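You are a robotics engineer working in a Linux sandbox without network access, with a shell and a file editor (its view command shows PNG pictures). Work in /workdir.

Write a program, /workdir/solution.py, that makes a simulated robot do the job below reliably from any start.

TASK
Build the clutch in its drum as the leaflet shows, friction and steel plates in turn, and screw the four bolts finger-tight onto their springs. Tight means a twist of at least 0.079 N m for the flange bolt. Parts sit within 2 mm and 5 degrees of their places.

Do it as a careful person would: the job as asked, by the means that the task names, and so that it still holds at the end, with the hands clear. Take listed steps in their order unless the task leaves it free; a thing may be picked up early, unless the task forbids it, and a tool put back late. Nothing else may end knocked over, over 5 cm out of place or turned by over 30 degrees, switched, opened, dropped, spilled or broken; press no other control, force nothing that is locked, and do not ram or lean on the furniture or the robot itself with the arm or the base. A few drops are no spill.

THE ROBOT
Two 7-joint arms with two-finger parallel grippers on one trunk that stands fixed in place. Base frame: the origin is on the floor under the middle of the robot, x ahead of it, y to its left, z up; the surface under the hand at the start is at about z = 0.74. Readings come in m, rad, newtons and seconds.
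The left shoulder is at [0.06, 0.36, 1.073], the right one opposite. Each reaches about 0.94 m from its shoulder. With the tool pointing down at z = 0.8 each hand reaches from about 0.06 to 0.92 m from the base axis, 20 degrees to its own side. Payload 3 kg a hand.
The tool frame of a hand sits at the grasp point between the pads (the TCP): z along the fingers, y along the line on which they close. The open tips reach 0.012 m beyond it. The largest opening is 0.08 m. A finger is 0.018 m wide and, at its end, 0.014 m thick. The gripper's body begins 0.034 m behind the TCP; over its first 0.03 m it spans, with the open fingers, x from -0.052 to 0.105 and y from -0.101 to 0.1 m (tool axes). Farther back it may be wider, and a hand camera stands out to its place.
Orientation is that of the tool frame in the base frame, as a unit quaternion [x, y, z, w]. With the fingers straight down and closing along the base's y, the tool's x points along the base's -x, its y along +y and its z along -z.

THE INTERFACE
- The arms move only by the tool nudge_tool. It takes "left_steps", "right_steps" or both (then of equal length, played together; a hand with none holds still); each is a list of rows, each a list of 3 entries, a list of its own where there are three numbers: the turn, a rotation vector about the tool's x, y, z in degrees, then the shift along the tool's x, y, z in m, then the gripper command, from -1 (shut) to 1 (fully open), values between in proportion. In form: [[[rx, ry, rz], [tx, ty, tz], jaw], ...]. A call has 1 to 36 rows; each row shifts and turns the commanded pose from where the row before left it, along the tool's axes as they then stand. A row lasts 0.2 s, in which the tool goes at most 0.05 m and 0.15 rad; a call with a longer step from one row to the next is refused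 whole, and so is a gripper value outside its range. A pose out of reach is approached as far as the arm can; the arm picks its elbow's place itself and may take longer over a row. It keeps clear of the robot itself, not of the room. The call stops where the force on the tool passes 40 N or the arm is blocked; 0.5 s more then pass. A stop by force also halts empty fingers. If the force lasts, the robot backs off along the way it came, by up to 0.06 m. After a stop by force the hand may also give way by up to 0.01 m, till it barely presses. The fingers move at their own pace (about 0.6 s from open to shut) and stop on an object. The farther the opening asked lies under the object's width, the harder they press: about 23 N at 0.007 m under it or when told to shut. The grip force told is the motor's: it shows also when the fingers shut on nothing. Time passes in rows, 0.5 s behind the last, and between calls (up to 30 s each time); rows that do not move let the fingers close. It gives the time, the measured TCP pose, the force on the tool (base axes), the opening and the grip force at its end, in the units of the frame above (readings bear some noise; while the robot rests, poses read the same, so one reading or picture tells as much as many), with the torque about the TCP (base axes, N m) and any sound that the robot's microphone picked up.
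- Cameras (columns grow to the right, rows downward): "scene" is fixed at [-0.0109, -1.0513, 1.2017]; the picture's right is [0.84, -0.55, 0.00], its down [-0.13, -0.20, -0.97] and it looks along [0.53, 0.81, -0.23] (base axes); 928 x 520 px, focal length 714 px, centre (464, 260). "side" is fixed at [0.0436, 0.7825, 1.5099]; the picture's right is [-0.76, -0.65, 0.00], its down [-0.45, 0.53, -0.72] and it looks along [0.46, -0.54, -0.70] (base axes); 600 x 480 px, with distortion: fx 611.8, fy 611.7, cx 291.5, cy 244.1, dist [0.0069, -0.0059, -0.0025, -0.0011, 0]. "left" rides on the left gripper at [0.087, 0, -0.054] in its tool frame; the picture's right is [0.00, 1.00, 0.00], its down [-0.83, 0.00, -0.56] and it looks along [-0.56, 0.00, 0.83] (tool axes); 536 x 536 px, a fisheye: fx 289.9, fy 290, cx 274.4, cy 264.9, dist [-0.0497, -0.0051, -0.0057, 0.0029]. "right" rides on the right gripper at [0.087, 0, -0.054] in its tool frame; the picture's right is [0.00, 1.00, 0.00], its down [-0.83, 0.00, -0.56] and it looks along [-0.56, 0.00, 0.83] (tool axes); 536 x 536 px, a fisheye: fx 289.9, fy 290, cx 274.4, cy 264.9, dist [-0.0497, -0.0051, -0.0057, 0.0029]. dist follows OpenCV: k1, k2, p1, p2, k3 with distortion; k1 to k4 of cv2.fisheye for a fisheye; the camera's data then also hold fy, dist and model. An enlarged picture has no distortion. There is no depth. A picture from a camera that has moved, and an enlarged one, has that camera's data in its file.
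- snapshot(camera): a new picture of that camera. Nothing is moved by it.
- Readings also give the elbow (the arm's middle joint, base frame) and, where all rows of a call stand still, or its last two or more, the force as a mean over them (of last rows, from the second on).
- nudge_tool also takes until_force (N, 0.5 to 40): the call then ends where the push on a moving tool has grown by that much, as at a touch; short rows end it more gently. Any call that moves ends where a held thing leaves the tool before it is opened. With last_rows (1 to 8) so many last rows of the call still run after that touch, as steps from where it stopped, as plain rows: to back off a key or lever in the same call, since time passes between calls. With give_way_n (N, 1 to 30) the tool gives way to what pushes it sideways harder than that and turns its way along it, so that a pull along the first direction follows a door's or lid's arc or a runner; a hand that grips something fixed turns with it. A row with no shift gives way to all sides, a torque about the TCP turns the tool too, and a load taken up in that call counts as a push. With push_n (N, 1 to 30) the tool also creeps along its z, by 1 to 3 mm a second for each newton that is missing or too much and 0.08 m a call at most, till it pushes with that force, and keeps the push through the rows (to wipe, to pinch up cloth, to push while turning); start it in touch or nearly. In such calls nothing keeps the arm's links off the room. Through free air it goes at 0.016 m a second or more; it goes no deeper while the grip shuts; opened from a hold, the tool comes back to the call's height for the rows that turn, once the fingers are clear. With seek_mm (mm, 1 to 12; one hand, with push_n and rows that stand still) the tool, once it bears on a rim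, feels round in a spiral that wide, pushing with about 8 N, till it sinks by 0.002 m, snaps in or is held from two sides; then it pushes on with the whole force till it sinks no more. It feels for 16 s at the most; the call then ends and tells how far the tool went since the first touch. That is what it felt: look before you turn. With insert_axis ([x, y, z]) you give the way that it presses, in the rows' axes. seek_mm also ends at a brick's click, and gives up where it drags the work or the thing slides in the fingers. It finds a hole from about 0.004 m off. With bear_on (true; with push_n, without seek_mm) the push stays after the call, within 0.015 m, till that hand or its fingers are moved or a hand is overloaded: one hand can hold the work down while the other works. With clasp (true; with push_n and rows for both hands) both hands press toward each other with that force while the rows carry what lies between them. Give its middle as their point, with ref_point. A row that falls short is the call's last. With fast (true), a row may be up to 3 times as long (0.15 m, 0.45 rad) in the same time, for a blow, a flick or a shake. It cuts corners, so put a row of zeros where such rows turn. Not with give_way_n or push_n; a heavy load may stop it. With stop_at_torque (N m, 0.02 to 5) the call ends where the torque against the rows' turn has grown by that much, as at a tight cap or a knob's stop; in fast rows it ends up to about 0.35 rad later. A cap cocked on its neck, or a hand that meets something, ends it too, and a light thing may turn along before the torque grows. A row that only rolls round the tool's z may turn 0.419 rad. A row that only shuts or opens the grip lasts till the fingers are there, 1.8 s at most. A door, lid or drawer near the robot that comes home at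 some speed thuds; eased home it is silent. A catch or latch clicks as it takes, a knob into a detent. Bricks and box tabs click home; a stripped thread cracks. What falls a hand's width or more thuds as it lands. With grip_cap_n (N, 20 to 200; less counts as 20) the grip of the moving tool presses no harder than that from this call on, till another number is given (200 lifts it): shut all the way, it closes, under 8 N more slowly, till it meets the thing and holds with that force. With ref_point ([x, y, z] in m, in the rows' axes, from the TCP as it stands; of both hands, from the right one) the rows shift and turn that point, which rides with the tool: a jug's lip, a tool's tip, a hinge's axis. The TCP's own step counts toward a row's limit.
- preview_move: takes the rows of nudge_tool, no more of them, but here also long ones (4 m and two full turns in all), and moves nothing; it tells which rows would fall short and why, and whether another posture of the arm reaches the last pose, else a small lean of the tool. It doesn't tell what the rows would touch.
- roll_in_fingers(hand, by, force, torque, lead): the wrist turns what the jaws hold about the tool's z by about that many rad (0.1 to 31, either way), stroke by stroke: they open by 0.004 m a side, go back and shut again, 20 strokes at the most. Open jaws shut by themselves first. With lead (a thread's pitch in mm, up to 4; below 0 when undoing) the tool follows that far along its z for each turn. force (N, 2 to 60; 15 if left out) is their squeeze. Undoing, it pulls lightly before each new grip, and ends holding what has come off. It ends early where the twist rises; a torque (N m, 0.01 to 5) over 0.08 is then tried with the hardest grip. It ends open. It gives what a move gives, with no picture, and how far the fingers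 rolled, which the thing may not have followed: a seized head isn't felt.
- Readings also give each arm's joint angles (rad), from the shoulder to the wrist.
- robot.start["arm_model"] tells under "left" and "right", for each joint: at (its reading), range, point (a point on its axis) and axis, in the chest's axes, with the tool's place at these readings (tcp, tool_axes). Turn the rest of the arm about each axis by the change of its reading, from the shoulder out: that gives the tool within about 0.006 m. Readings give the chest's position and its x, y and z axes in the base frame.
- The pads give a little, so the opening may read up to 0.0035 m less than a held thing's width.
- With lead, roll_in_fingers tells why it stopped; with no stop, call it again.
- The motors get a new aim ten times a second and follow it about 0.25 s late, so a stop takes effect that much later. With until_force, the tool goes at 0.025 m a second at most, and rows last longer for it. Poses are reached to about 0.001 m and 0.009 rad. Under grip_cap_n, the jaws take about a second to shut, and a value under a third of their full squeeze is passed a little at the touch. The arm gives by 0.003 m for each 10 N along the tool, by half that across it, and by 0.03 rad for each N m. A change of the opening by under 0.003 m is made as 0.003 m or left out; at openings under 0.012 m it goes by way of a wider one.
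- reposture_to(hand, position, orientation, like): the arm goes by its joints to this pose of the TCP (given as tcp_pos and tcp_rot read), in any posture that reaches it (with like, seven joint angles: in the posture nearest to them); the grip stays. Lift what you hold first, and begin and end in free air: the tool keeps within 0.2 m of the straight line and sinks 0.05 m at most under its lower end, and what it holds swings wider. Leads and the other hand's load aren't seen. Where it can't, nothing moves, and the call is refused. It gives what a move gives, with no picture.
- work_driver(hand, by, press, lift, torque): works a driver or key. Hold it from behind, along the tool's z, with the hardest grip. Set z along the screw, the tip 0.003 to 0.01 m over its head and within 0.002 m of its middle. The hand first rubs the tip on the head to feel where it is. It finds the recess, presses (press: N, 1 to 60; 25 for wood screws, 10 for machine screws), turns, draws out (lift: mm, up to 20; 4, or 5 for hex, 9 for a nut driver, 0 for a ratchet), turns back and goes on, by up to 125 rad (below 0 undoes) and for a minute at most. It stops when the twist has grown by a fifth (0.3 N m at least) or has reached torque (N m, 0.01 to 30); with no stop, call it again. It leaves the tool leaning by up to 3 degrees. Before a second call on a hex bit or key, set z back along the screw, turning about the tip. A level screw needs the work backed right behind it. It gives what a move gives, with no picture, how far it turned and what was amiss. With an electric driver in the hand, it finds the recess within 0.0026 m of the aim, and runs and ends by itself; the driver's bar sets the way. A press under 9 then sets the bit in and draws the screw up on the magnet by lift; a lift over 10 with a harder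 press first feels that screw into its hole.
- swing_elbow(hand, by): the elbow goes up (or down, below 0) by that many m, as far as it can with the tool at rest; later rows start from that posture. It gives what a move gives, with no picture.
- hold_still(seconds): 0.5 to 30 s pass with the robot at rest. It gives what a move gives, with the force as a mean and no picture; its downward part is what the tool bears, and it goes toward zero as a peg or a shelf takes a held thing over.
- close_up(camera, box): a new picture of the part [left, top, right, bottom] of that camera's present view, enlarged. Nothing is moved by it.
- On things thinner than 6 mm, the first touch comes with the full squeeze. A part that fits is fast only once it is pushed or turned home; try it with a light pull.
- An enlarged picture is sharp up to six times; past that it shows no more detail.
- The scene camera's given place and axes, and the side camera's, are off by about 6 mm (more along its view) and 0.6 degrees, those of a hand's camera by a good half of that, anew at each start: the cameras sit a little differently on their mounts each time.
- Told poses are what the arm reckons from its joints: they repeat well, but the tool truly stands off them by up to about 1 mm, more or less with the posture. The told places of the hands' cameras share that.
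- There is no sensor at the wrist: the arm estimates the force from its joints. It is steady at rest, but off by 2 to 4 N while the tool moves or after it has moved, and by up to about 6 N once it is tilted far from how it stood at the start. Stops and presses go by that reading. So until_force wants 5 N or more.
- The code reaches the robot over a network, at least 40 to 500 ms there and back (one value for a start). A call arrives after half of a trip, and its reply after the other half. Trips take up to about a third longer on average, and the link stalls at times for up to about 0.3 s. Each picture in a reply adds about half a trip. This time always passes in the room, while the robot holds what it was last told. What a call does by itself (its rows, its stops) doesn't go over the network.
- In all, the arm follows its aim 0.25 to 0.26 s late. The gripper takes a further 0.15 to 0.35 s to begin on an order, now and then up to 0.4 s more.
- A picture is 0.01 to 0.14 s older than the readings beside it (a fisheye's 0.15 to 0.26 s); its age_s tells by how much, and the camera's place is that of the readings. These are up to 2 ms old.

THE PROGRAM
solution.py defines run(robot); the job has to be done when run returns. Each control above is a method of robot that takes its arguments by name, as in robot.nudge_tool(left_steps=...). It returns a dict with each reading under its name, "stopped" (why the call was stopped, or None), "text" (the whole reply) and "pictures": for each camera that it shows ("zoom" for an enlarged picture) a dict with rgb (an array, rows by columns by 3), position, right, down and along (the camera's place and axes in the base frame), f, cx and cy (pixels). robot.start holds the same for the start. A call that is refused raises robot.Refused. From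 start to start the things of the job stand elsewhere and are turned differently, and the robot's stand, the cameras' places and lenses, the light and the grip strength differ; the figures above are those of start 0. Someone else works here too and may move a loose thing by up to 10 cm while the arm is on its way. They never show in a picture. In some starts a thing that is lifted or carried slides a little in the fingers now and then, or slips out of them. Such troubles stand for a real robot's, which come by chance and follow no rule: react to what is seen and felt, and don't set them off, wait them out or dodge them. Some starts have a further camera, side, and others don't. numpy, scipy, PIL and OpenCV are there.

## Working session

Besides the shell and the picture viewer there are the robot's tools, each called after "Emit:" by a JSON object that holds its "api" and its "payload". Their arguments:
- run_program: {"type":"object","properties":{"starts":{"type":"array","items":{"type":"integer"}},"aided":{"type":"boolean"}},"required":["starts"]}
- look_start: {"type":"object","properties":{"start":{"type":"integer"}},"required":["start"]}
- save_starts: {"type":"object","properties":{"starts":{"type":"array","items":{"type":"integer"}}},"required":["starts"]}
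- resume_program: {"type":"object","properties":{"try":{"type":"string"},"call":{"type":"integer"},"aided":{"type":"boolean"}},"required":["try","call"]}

Start 0 reads:
time: 0.0
left_tcp_pos: [0.6403, 0.1875, 1.0603]
left_tcp_rot: [0.004, 1.0, 0.001, 0.002]
left_wrist_force: [0.0, 0.0, 0.0]
left_torque: [0.0, 0.0, 0.0]
left_finger_gap: 0.0799
left_grasp_force: 0.0
left_joint angles: [0.201, 0.18, 0.096, 1.866, -0.021, 1.093, 0.295]
left_elbow: [0.193, 0.3251, 1.3689]
right_tcp_pos: [0.5551, -0.3098, 1.0562]
right_tcp_rot: [0.0, 1.0, 0.0, 0.0]
right_wrist_force: [0.0, 0.0, 0.0]
right_torque: [0.0, 0.0, 0.0]
right_finger_gap: 0.0799
right_grasp_force: 0.1
right_joint angles: [0.042, -0.131, 0.058, 2.262, 0.009, 1.012, 0.094]
right_elbow: [0.0999, -0.354, 1.397]
chest position: [-0.0, -0.0001, 1.073]
chest axes: [[1.0, 0.0, 0.0], [0.0, 1.0, 0.0], [0.0, 0.0, 1.0]]
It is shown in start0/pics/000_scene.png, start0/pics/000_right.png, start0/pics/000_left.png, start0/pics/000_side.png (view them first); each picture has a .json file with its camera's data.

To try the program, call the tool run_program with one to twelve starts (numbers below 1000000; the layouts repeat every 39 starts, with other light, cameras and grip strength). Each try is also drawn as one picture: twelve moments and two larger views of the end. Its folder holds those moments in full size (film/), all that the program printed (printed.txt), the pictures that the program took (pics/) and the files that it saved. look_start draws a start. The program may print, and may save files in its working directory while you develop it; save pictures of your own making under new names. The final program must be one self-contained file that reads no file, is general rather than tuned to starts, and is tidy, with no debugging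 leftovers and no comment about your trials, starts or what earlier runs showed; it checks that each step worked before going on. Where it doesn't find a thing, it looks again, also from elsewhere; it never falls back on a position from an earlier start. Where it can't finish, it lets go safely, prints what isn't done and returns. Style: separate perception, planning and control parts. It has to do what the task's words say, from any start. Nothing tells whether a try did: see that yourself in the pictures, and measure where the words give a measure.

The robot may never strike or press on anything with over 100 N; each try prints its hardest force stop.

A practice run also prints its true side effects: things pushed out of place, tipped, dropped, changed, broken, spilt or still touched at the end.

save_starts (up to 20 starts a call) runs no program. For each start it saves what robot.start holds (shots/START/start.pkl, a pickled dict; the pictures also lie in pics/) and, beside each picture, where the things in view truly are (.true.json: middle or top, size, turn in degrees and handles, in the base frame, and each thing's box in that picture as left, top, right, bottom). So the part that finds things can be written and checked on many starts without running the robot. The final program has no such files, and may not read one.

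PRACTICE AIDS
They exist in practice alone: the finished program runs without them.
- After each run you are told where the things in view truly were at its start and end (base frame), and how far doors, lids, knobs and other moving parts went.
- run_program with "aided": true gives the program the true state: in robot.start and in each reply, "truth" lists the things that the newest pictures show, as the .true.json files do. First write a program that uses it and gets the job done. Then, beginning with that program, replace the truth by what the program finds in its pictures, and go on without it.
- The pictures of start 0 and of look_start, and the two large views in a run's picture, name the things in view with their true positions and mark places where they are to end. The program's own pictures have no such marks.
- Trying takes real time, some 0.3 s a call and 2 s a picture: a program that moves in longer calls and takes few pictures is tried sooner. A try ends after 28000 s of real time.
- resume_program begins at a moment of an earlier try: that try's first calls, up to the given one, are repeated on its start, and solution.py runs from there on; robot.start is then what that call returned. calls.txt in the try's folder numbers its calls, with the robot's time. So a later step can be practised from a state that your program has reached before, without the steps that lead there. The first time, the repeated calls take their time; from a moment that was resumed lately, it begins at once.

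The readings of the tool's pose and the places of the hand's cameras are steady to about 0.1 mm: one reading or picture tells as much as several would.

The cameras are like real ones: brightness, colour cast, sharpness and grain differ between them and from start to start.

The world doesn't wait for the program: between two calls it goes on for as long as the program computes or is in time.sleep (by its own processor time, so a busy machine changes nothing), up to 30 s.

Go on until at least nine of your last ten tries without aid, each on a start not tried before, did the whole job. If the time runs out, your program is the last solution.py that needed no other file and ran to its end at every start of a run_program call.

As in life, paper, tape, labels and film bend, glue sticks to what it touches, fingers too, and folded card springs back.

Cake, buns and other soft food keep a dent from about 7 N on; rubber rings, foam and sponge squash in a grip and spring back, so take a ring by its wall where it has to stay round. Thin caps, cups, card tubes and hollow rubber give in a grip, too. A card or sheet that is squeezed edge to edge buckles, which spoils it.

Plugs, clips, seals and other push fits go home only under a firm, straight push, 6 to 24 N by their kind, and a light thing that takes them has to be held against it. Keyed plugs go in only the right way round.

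```bash
cd /workdir && ls -laR . | head -60 && for f in start0/pics/*.json; do echo $f; cat $f; echo; done; nproc; free -g; python3 -V
```

```text
.:
total 16
drwxr-xr-x  4 agent agent 4096 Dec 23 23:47 .
drwxr-xr-x 22 root  root  4096 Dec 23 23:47 ..
drwxr-xr-x  2 agent agent 4096 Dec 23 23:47 pics
drwxr-xr-x  3 agent agent 4096 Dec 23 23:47 start0

./pics:
total 8
drwxr-xr-x 2 agent agent 4096 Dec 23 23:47 .
drwxr-xr-x 4 agent agent 4096 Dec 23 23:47 ..

./start0:
total 12
drwxr-xr-x 3 agent agent 4096 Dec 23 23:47 .
drwxr-xr-x 4 agent agent 4096 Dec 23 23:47 ..
drwxr-xr-x 2 agent agent 4096 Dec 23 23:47 pics

./start0/pics:
total 2060
drwxr-xr-x 2 agent agent   4096 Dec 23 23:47 .
drwxr-xr-x 3 agent agent   4096 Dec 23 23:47 ..
-rw-r--r-- 1 agent agent    274 Jan  1  1970 000_left.json
-rw-r--r-- 1 agent agent 423231 Jan  1  1970 000_left.png
-rw-r--r-- 1 agent agent    272 Jan  1  1970 000_right.json
-rw-r--r-- 1 agent agent 407361 Jan  1  1970 000_right.png
-rw-r--r-- 1 agent agent    200 Jan  1  1970 000_scene.json
-rw-r--r-- 1 agent agent 774093 Jan  1  1970 000_scene.png
-rw-r--r-- 1 agent agent    277 Jan  1  1970 000_side.json
-rw-r--r-- 1 agent agent 474805 Jan  1  1970 000_side.png
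start0/pics/000_left.json
{"position": [0.5531, 0.1891, 1.1136], "right": [0.0102, 1.0, 0.0003], "down": [0.8253, -0.0086, 0.5647], "along": [0.5646, -0.0055, -0.8253], "f": 289.9, "cx": 274.4, "cy": 264.9, "fy": 290.0, "dist": [-0.0497, -0.0051, -0.0057, 0.0029], "model": "fisheye", "age_s": 0.186}
start0/pics/000_right.json
{"position": [0.4685, -0.3097, 1.1099], "right": [0.001, 1.0, -0.0006], "down": [0.8272, -0.0005, 0.562], "along": [0.562, -0.001, -0.8272], "f": 289.9, "cx": 274.4, "cy": 264.9, "fy": 290.0, "dist": [-0.0497, -0.0051, -0.0057, 0.0029], "model": "fisheye", "age_s": 0.178}
start0/pics/000_scene.json
{"position": [-0.0109, -1.0513, 1.2017], "right": [0.8372, -0.5469, 0.0], "down": [-0.1284, -0.1965, -0.9721], "along": [0.5316, 0.8138, -0.2347], "f": 714.3, "cx": 464.0, "cy": 260.0, "age_s": 0.119}
start0/pics/000_side.json
{"position": [0.0436, 0.7825, 1.5099], "right": [-0.76, -0.6499, 0.0], "down": [-0.4542, 0.5312, -0.7152], "along": [0.4648, -0.5436, -0.6989], "f": 611.8, "cx": 291.5, "cy": 244.1, "fy": 611.7, "dist": [0.0069, -0.0059, -0.0025, -0.0011, 0], "model": "radial", "age_s": 0.123}
2
               total        used        free      shared  buff/cache   available
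Mem:               3           0           3           0           0           3
Swap:              0           0           0
Python 3.13.15
```

View /workdir/start0/pics/000_scene.png

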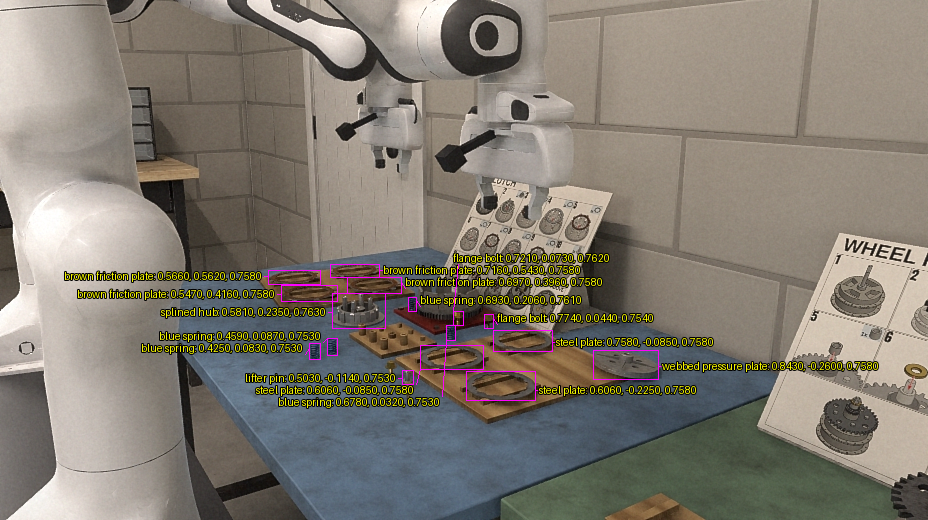

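View /workdir/start0/pics/000_right.png

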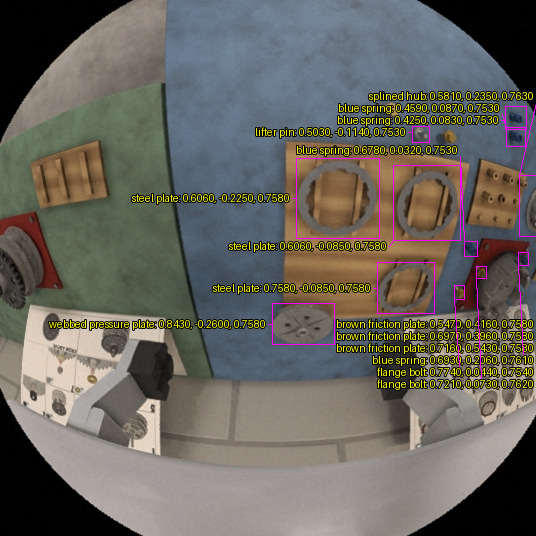

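View /workdir/start0/pics/000_left.png

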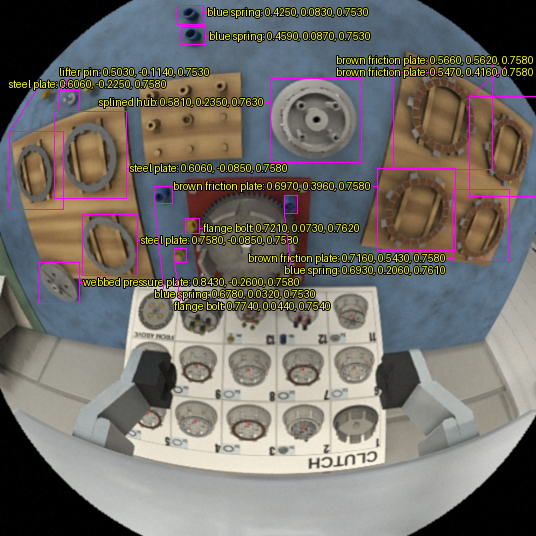

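View /workdir/start0/pics/000_side.png

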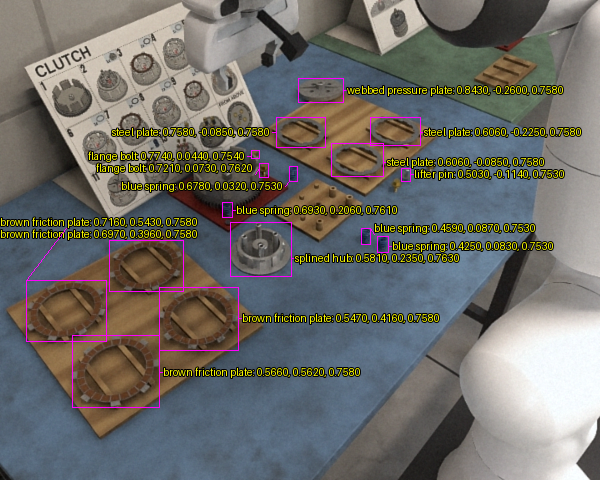

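Emit:
{"api": "save_starts", "payload": {"starts": [0,1,2,3,4,5,6,7,8,9,10,11,12,13,14,15,16,17,18,19]}}

```text
shots/0: start.pkl, pics/000_scene.true.json, pics/000_right.true.json, pics/000_left.true.json, pics/000_side.true.json
shots/1: start.pkl, pics/000_scene.true.json, pics/000_right.true.json, pics/000_left.true.json, pics/000_side.true.json
shots/2: start.pkl, pics/000_scene.true.json, pics/000_right.true.json, pics/000_left.true.json, pics/000_side.true.json
shots/3: start.pkl, pics/000_scene.true.json, pics/000_right.true.json, pics/000_left.true.json, pics/000_side.true.json
shots/4: start.pkl, pics/000_scene.true.json, pics/000_right.true.json, pics/000_left.true.json, pics/000_side.true.json
shots/5: start.pkl, pics/000_scene.true.json, pics/000_right.true.json, pics/000_left.true.json, pics/000_side.true.json
shots/6: start.pkl, pics/000_scene.true.json, pics/000_right.true.json, pics/000_left.true.json, pics/000_side.true.json
shots/7: start.pkl, pics/000_scene.true.json, pics/000_right.true.json, pics/000_left.true.json, pics/000_side.true.json
shots/8: start.pkl, pics/000_scene.true.json, pics/000_right.true.json, pics/000_left.true.json, pics/000_side.true.json
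shots/9: start.pkl, pics/000_scene.true.json, pics/000_right.true.json, pics/000_left.true.json, pics/000_side.true.json
shots/10: start.pkl, pics/000_scene.true.json, pics/000_right.true.json, pics/000_left.true.json, pics/000_side.true.json
shots/11: start.pkl, pics/000_scene.true.json, pics/000_right.true.json, pics/000_left.true.json, pics/000_side.true.json
shots/12: start.pkl, pics/000_scene.true.json, pics/000_right.true.json, pics/000_left.true.json, pics/000_side.true.json
shots/13: start.pkl, pics/000_scene.true.json, pics/000_right.true.json, pics/000_left.true.json, pics/000_side.true.json
shots/14: start.pkl, pics/000_scene.true.json, pics/000_right.true.json, pics/000_left.true.json, pics/000_side.true.json
shots/15: start.pkl, pics/000_scene.true.json, pics/000_right.true.json, pics/000_left.true.json, pics/000_side.true.json
shots/16: start.pkl, pics/000_scene.true.json, pics/000_right.true.json, pics/000_left.true.json, pics/000_side.true.json
shots/17: start.pkl, pics/000_scene.true.json, pics/000_right.true.json, pics/000_left.true.json, pics/000_side.true.json
shots/18: start.pkl, pics/000_scene.true.json, pics/000_right.true.json, pics/000_left.true.json, pics/000_side.true.json
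shots/19: start.pkl, pics/000_scene.true.json, pics/000_right.true.json, pics/000_left.true.json, pics/000_side.true.json
```

```bash
cd /workdir && ls shots/0 shots/0/pics; cat shots/0/pics/000_left.true.json; echo; cat shots/0/pics/000_side.true.json; python3 -c "
import pickle
d=pickle.load(open('shots/0/start.pkl','rb'))
for k,v in d.items():
    if k=='pictures':
        for c,p in v.items(): print(c,{a:(b if a!='rgb' else b.shape) for a,b in p.items()})
    else: print(k,repr(v))
"
```

```text
shots/0:
pics
start.pkl

shots/0/pics:
000_left.json
000_left.png
000_left.true.json
000_right.json
000_right.png
000_right.true.json
000_scene.json
000_scene.png
000_scene.true.json
000_side.json
000_side.png
000_side.true.json
{"time_s": 0.0, "things": [{"name": "splined hub", "centre": [0.581, 0.235, 0.763], "size": [0.108, 0.108, 0.047], "yaw": -86.0, "tilt": 0, "foot_top_z": [0.74, 0.787], "box": [270, 78, 361, 162]}, {"name": "brown friction plate", "centre": [0.547, 0.416, 0.758], "size": [0.124, 0.124, 0.003], "yaw": -97.0, "tilt": 0, "foot_top_z": [0.757, 0.76], "box": [393, 59, 492, 169]}, {"name": "steel plate", "centre": [0.606, -0.085, 0.758], "size": [0.109, 0.109, 0.002], "yaw": -85.0, "tilt": 0, "foot_top_z": [0.757, 0.759], "box": [54, 111, 126, 198]}, {"name": "brown friction plate", "centre": [0.566, 0.562, 0.758], "size": [0.124, 0.124, 0.003], "yaw": -83.0, "tilt": 0, "foot_top_z": [0.757, 0.76], "box": [469, 96, 541, 196]}, {"name": "steel plate", "centre": [0.606, -0.225, 0.758], "size": [0.109, 0.109, 0.002], "yaw": -75.0, "tilt": 0, "foot_top_z": [0.757, 0.759], "box": [9, 131, 63, 209]}, {"name": "brown friction plate", "centre": [0.697, 0.396, 0.758], "size": [0.124, 0.124, 0.003], "yaw": -69.0, "tilt": 0, "foot_top_z": [0.757, 0.76], "box": [377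, 168, 455, 250]}, {"name": "steel plate", "centre": [0.758, -0.085, 0.758], "size": [0.109, 0.109, 0.002], "yaw": -65.0, "tilt": 0, "foot_top_z": [0.757, 0.759], "box": [82, 214, 137, 275]}, {"name": "brown friction plate", "centre": [0.716, 0.543, 0.758], "size": [0.124, 0.124, 0.003], "yaw": -55.0, "tilt": 0, "foot_top_z": [0.757, 0.76], "box": [452, 189, 509, 261]}, {"name": "webbed pressure plate", "centre": [0.843, -0.26, 0.758], "size": [0.108, 0.108, 0.023], "yaw": -146.0, "tilt": 7, "foot_top_z": [0.737, 0.779], "box": [39, 262, 79, 303]}, {"name": "lifter pin", "centre": [0.503, -0.114, 0.753], "size": [0.017, 0.017, 0.026], "yaw": 84.0, "tilt": 0, "foot_top_z": [0.74, 0.766], "box": [59, 90, 79, 109]}, {"name": "blue spring", "centre": [0.693, 0.206, 0.761], "size": [0.017, 0.016, 0.026], "yaw": 157.0, "tilt": 0, "foot_top_z": [0.748, 0.774], "box": [284, 195, 297, 213]}, {"name": "blue spring", "centre": [0.425, 0.083, 0.753], "size": [0.017, 0.016, 0.026], "yaw": 82.0, "tilt": 0, "foot_top_z": [0.74, 0.766], "box": [177, 5, 203, 24]}, {"name": "blue spring", "centre": [0.678, 0.032, 0.753], "size": [0.017, 0.016, 0.026], "yaw": -164.0, "tilt": 0, "foot_top_z": [0.74, 0.766], "box": [154, 186, 172, 203]}, {"name": "blue spring", "centre": [0.459, 0.087, 0.753], "size": [0.017, 0.016, 0.026], "yaw": -3.0, "tilt": 0, "foot_top_z": [0.74, 0.766], "box": [181, 26, 205, 44]}, {"name": "flange bolt", "centre": [0.774, 0.044, 0.754], "size": [0.018, 0.018, 0.028], "yaw": 100.0, "tilt": 0, "foot_top_z": [0.74, 0.768], "box": [174, 248, 186, 262]}, {"name": "flange bolt", "centre": [0.721, 0.073, 0.762], "size": [0.018, 0.018, 0.028], "yaw": 90.0, "tilt": 0, "foot_top_z": [0.748, 0.776], "box": [185, 218, 199, 233]}]}
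{"time_s": 0.0, "things": [{"name": "splined hub", "centre": [0.581, 0.235, 0.763], "size": [0.108, 0.108, 0.047], "yaw": -86.0, "tilt": 0, "foot_top_z": [0.74, 0.787], "box": [230, 222, 291, 276]}, {"name": "brown friction plate", "centre": [0.547, 0.416, 0.758], "size": [0.124, 0.124, 0.003], "yaw": -97.0, "tilt": 0, "foot_top_z": [0.757, 0.76], "box": [159, 287, 238, 350]}, {"name": "steel plate", "centre": [0.606, -0.085, 0.758], "size": [0.109, 0.109, 0.002], "yaw": -85.0, "tilt": 0, "foot_top_z": [0.757, 0.759], "box": [331, 143, 383, 176]}, {"name": "brown friction plate", "centre": [0.566, 0.562, 0.758], "size": [0.124, 0.124, 0.003], "yaw": -83.0, "tilt": 0, "foot_top_z": [0.757, 0.76], "box": [72, 335, 159, 407]}, {"name": "steel plate", "centre": [0.606, -0.225, 0.758], "size": [0.109, 0.109, 0.002], "yaw": -75.0, "tilt": 0, "foot_top_z": [0.757, 0.759], "box": [370, 117, 420, 145]}, {"name": "brown friction plate", "centre": [0.697, 0.396, 0.758], "size": [0.124, 0.124, 0.003], "yaw": -69.0, "tilt": 0, "foot_top_z": [0.757, 0.76], "box": [109, 240, 183, 291]}, {"name": "steel plate", "centre": [0.758, -0.085, 0.758], "size": [0.109, 0.109, 0.002], "yaw": -65.0, "tilt": 0, "foot_top_z": [0.757, 0.759], "box": [276, 117, 325, 147]}, {"name": "brown friction plate", "centre": [0.716, 0.543, 0.758], "size": [0.124, 0.124, 0.003], "yaw": -55.0, "tilt": 0, "foot_top_z": [0.757, 0.76], "box": [26, 280, 106, 341]}, {"name": "webbed pressure plate", "centre": [0.843, -0.26, 0.758], "size": [0.108, 0.108, 0.023], "yaw": -146.0, "tilt": 7, "foot_top_z": [0.737, 0.779], "box": [298, 78, 343, 102]}, {"name": "lifter pin", "centre": [0.503, -0.114, 0.753], "size": [0.017, 0.017, 0.026], "yaw": 84.0, "tilt": 0, "foot_top_z": [0.74, 0.766], "box": [401, 168, 410, 181]}, {"name":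 "blue spring", "centre": [0.693, 0.206, 0.761], "size": [0.017, 0.016, 0.026], "yaw": 157.0, "tilt": 0, "foot_top_z": [0.748, 0.774], "box": [222, 202, 232, 217]}, {"name": "blue spring", "centre": [0.425, 0.083, 0.753], "size": [0.017, 0.016, 0.026], "yaw": 82.0, "tilt": 0, "foot_top_z": [0.74, 0.766], "box": [377, 236, 388, 252]}, {"name": "blue spring", "centre": [0.678, 0.032, 0.753], "size": [0.017, 0.016, 0.026], "yaw": -164.0, "tilt": 0, "foot_top_z": [0.74, 0.766], "box": [289, 166, 297, 181]}, {"name": "blue spring", "centre": [0.459, 0.087, 0.753], "size": [0.017, 0.016, 0.026], "yaw": -3.0, "tilt": 0, "foot_top_z": [0.74, 0.766], "box": [361, 228, 370, 244]}, {"name": "flange bolt", "centre": [0.774, 0.044, 0.754], "size": [0.018, 0.018, 0.028], "yaw": 100.0, "tilt": 0, "foot_top_z": [0.74, 0.768], "box": [251, 150, 259, 158]}, {"name": "flange bolt", "centre": [0.721, 0.073, 0.762], "size": [0.018, 0.018, 0.028], "yaw": 90.0, "tilt": 0, "foot_top_z": [0.748, 0.776], "box": [259, 163, 268, 177]}]}stopped None
text 'time: 0.0\nleft_tcp_pos: [0.6403, 0.1875, 1.0603]\nleft_tcp_rot: [0.004, 1.0, 0.001, 0.002]\nleft_wrist_force: [0.0, 0.0, 0.0]\nleft_torque: [0.0, 0.0, 0.0]\nleft_finger_gap: 0.0799\nleft_grasp_force: 0.0\nleft_joint angles: [0.201, 0.18, 0.096, 1.866, -0.021, 1.093, 0.295]\nleft_elbow: [0.193, 0.3251, 1.3689]\nright_tcp_pos: [0.5551, -0.3098, 1.0562]\nright_tcp_rot: [0.0, 1.0, 0.0, 0.0]\nright_wrist_force: [0.0, 0.0, 0.0]\nright_torque: [0.0, 0.0, 0.0]\nright_finger_gap: 0.0799\nright_grasp_force: 0.1\nright_joint angles: [0.042, -0.131, 0.058, 2.262, 0.009, 1.012, 0.094]\nright_elbow: [0.0999, -0.354, 1.397]\nchest position: [-0.0, -0.0001, 1.073]\nchest axes: [[1.0, 0.0, 0.0], [0.0, 1.0, 0.0], [0.0, 0.0, 1.0]]'
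time 0.0
left_tcp_pos [0.6403, 0.1875, 1.0603]
left_tcp_rot [0.004, 1.0, 0.001, 0.002]
left_wrist_force [0.0, 0.0, 0.0]
left_torque [0.0, 0.0, 0.0]
left_finger_gap 0.0799
left_grasp_force 0.0
left_joint angles [0.201, 0.18, 0.096, 1.866, -0.021, 1.093, 0.295]
left_elbow [0.193, 0.3251, 1.3689]
right_tcp_pos [0.5551, -0.3098, 1.0562]
right_tcp_rot [0.0, 1.0, 0.0, 0.0]
right_wrist_force [0.0, 0.0, 0.0]
right_torque [0.0, 0.0, 0.0]
right_finger_gap 0.0799
right_grasp_force 0.1
right_joint angles [0.042, -0.131, 0.058, 2.262, 0.009, 1.012, 0.094]
right_elbow [0.0999, -0.354, 1.397]
chest position [-0.0, -0.0001, 1.073]
chest axes [[1.0, 0.0, 0.0], [0.0, 1.0, 0.0], [0.0, 0.0, 1.0]]
scene {'position': array([-0.0109, -1.0513,  1.2017]), 'right': array([ 0.8372, -0.5469,  0.    ]), 'down': array([-0.1284, -0.1965, -0.9721]), 'along': array([ 0.5316,  0.8138, -0.2347]), 'f': 714.3, 'cx': 464.0, 'cy': 260.0, 'age_s': 0.119, 'rgb': (520, 928, 3)}
right {'position': array([ 0.4685, -0.3097,  1.1099]), 'right': array([ 1.e-03,  1.e+00, -6.e-04]), 'down': array([ 8.272e-01, -5.000e-04,  5.620e-01]), 'along': array([ 0.562 , -0.001 , -0.8272]), 'f': 289.9, 'cx': 274.4, 'cy': 264.9, 'fy': 290.0, 'dist': array([-0.0497, -0.0051, -0.0057,  0.0029]), 'model': 'fisheye', 'age_s': 0.178, 'rgb': (536, 536, 3)}
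left {'position': array([0.5531, 0.1891, 1.1136]), 'right': array([1.02e-02, 1.00e+00, 3.00e-04]), 'down': array([ 0.8253, -0.0086,  0.5647]), 'along': array([ 0.5646, -0.0055, -0.8253]), 'f': 289.9, 'cx': 274.4, 'cy': 264.9, 'fy': 290.0, 'dist': array([-0.0497, -0.0051, -0.0057,  0.0029]), 'model': 'fisheye', 'age_s': 0.186, 'rgb': (536, 536, 3)}
side {'position': array([0.0436, 0.7825, 1.5099]), 'right': array([-0.76  , -0.6499,  0.    ]), 'down': array([-0.4542,  0.5312, -0.7152]), 'along': array([ 0.4648, -0.5436, -0.6989]), 'f': 611.8, 'cx': 291.5, 'cy': 244.1, 'fy': 611.7, 'dist': array([ 0.0069, -0.0059, -0.0025, -0.0011,  0.    ]), 'model': 'radial', 'age_s': 0.123, 'rgb': (480, 600, 3)}
arm_model {'left': {'at': [0.20019, 0.17994, 0.09512, 1.86646, -0.02147, 1.09327, 0.29479], 'range': [[-2.86234, 2.86234], [-1.72788, 1.72788], [-2.86234, 2.86234], [0.10472, 3.03687], [-2.86234, 2.86234], [-0.57596, 3.12414], [-3.64774, 2.07694]], 'point': [[0.06, 0.36, 0.0], [0.06, 0.36, 0.0], [0.1154, 0.3488, 0.3109], [0.1931, 0.325, 0.2962], [0.5556, 0.2135, 0.1941], [0.5556, 0.2135, 0.1941], [0.6399, 0.1874, 0.0873]], 'axis': [[0.0, 0.0, -1.0], [0.1988, 0.98, 0.0], [-0.1754, 0.0356, -0.9839], [0.2895, 0.957, -0.017], [-0.8491, 0.2649, 0.457], [0.2989, 0.9543, 0.002], [-0.0033, -0.0011, 1.0]], 'slides': [False, False, False, False, False, False, False], 'tcp': [0.6402, 0.1875, -0.0127], 'tool_axes': [[-1.0, 0.0088, -0.0032], [0.0088, 1.0, 0.0011], [0.0033, 0.0011, -1.0]]}, 'right': {'at': [0.04189, -0.13142, 0.05777, 2.26107, 0.00908, 1.01194, 0.0939], 'range': [[-2.86234, 2.86234], [-1.72788, 1.72788], [-2.86234, 2.86234], [0.10472, 3.03687], [-2.86234, 2.86234], [-0.57596, 3.12414], [-3.64774, 2.07694]], 'point': [[0.06, -0.36, 0.0], [0.06, -0.36, 0.0], [0.0186, -0.3617, 0.3133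], [0.1, -0.3536, 0.3241], [0.4676, -0.318, 0.1903], [0.4676, -0.318, 0.1903], [0.5552, -0.3097, 0.0833]], 'axis': [[0.0, 0.0, 1.0], [-0.0419, 0.9991, 0.0], [-0.1309, -0.0055, 0.9914], [-0.099, 0.9951, -0.0076], [0.8439, 0.0799, -0.5305], [-0.0942, 0.9956, 0.0002], [-0.0003, 0.0001, -1.0]], 'slides': [False, False, False, False, False, False, False], 'tcp': [0.5551, -0.3097, -0.0167], 'tool_axes': [[-1.0, -0.0003, 0.0003], [-0.0003, 1.0, 0.0001], [-0.0003, 0.0001, -1.0]]}}
```

Emit:
{"api": "save_starts", "payload": {"starts": [20,21,22,23,24,25,26,27,28,29,30,31,32,33,34,35,36,37,38]}}

```text
shots/20: start.pkl, pics/000_scene.true.json, pics/000_right.true.json, pics/000_left.true.json, pics/000_side.true.json
shots/21: start.pkl, pics/000_scene.true.json, pics/000_right.true.json, pics/000_left.true.json, pics/000_side.true.json
shots/22: start.pkl, pics/000_scene.true.json, pics/000_right.true.json, pics/000_left.true.json, pics/000_side.true.json
shots/23: start.pkl, pics/000_scene.true.json, pics/000_right.true.json, pics/000_left.true.json, pics/000_side.true.json
shots/24: start.pkl, pics/000_scene.true.json, pics/000_right.true.json, pics/000_left.true.json, pics/000_side.true.json
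shots/25: start.pkl, pics/000_scene.true.json, pics/000_right.true.json, pics/000_left.true.json, pics/000_side.true.json
shots/26: start.pkl, pics/000_scene.true.json, pics/000_right.true.json, pics/000_left.true.json, pics/000_side.true.json
shots/27: start.pkl, pics/000_scene.true.json, pics/000_right.true.json, pics/000_left.true.json, pics/000_side.true.json
shots/28: start.pkl, pics/000_scene.true.json, pics/000_right.true.json, pics/000_left.true.json, pics/000_side.true.json
shots/29: start.pkl, pics/000_scene.true.json, pics/000_right.true.json, pics/000_left.true.json, pics/000_side.true.json
shots/30: start.pkl, pics/000_scene.true.json, pics/000_right.true.json, pics/000_left.true.json, pics/000_side.true.json
shots/31: start.pkl, pics/000_scene.true.json, pics/000_right.true.json, pics/000_left.true.json, pics/000_side.true.json
shots/32: start.pkl, pics/000_scene.true.json, pics/000_right.true.json, pics/000_left.true.json, pics/000_side.true.json
shots/33: start.pkl, pics/000_scene.true.json, pics/000_right.true.json, pics/000_left.true.json, pics/000_side.true.json
shots/34: start.pkl, pics/000_scene.true.json, pics/000_right.true.json, pics/000_left.true.json, pics/000_side.true.json
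shots/35: start.pkl, pics/000_scene.true.json, pics/000_right.true.json, pics/000_left.true.json, pics/000_side.true.json
shots/36: start.pkl, pics/000_scene.true.json, pics/000_right.true.json, pics/000_left.true.json, pics/000_side.true.json
shots/37: start.pkl, pics/000_scene.true.json, pics/000_right.true.json, pics/000_left.true.json, pics/000_side.true.json
shots/38: start.pkl, pics/000_scene.true.json, pics/000_right.true.json, pics/000_left.true.json, pics/000_side.true.json
```

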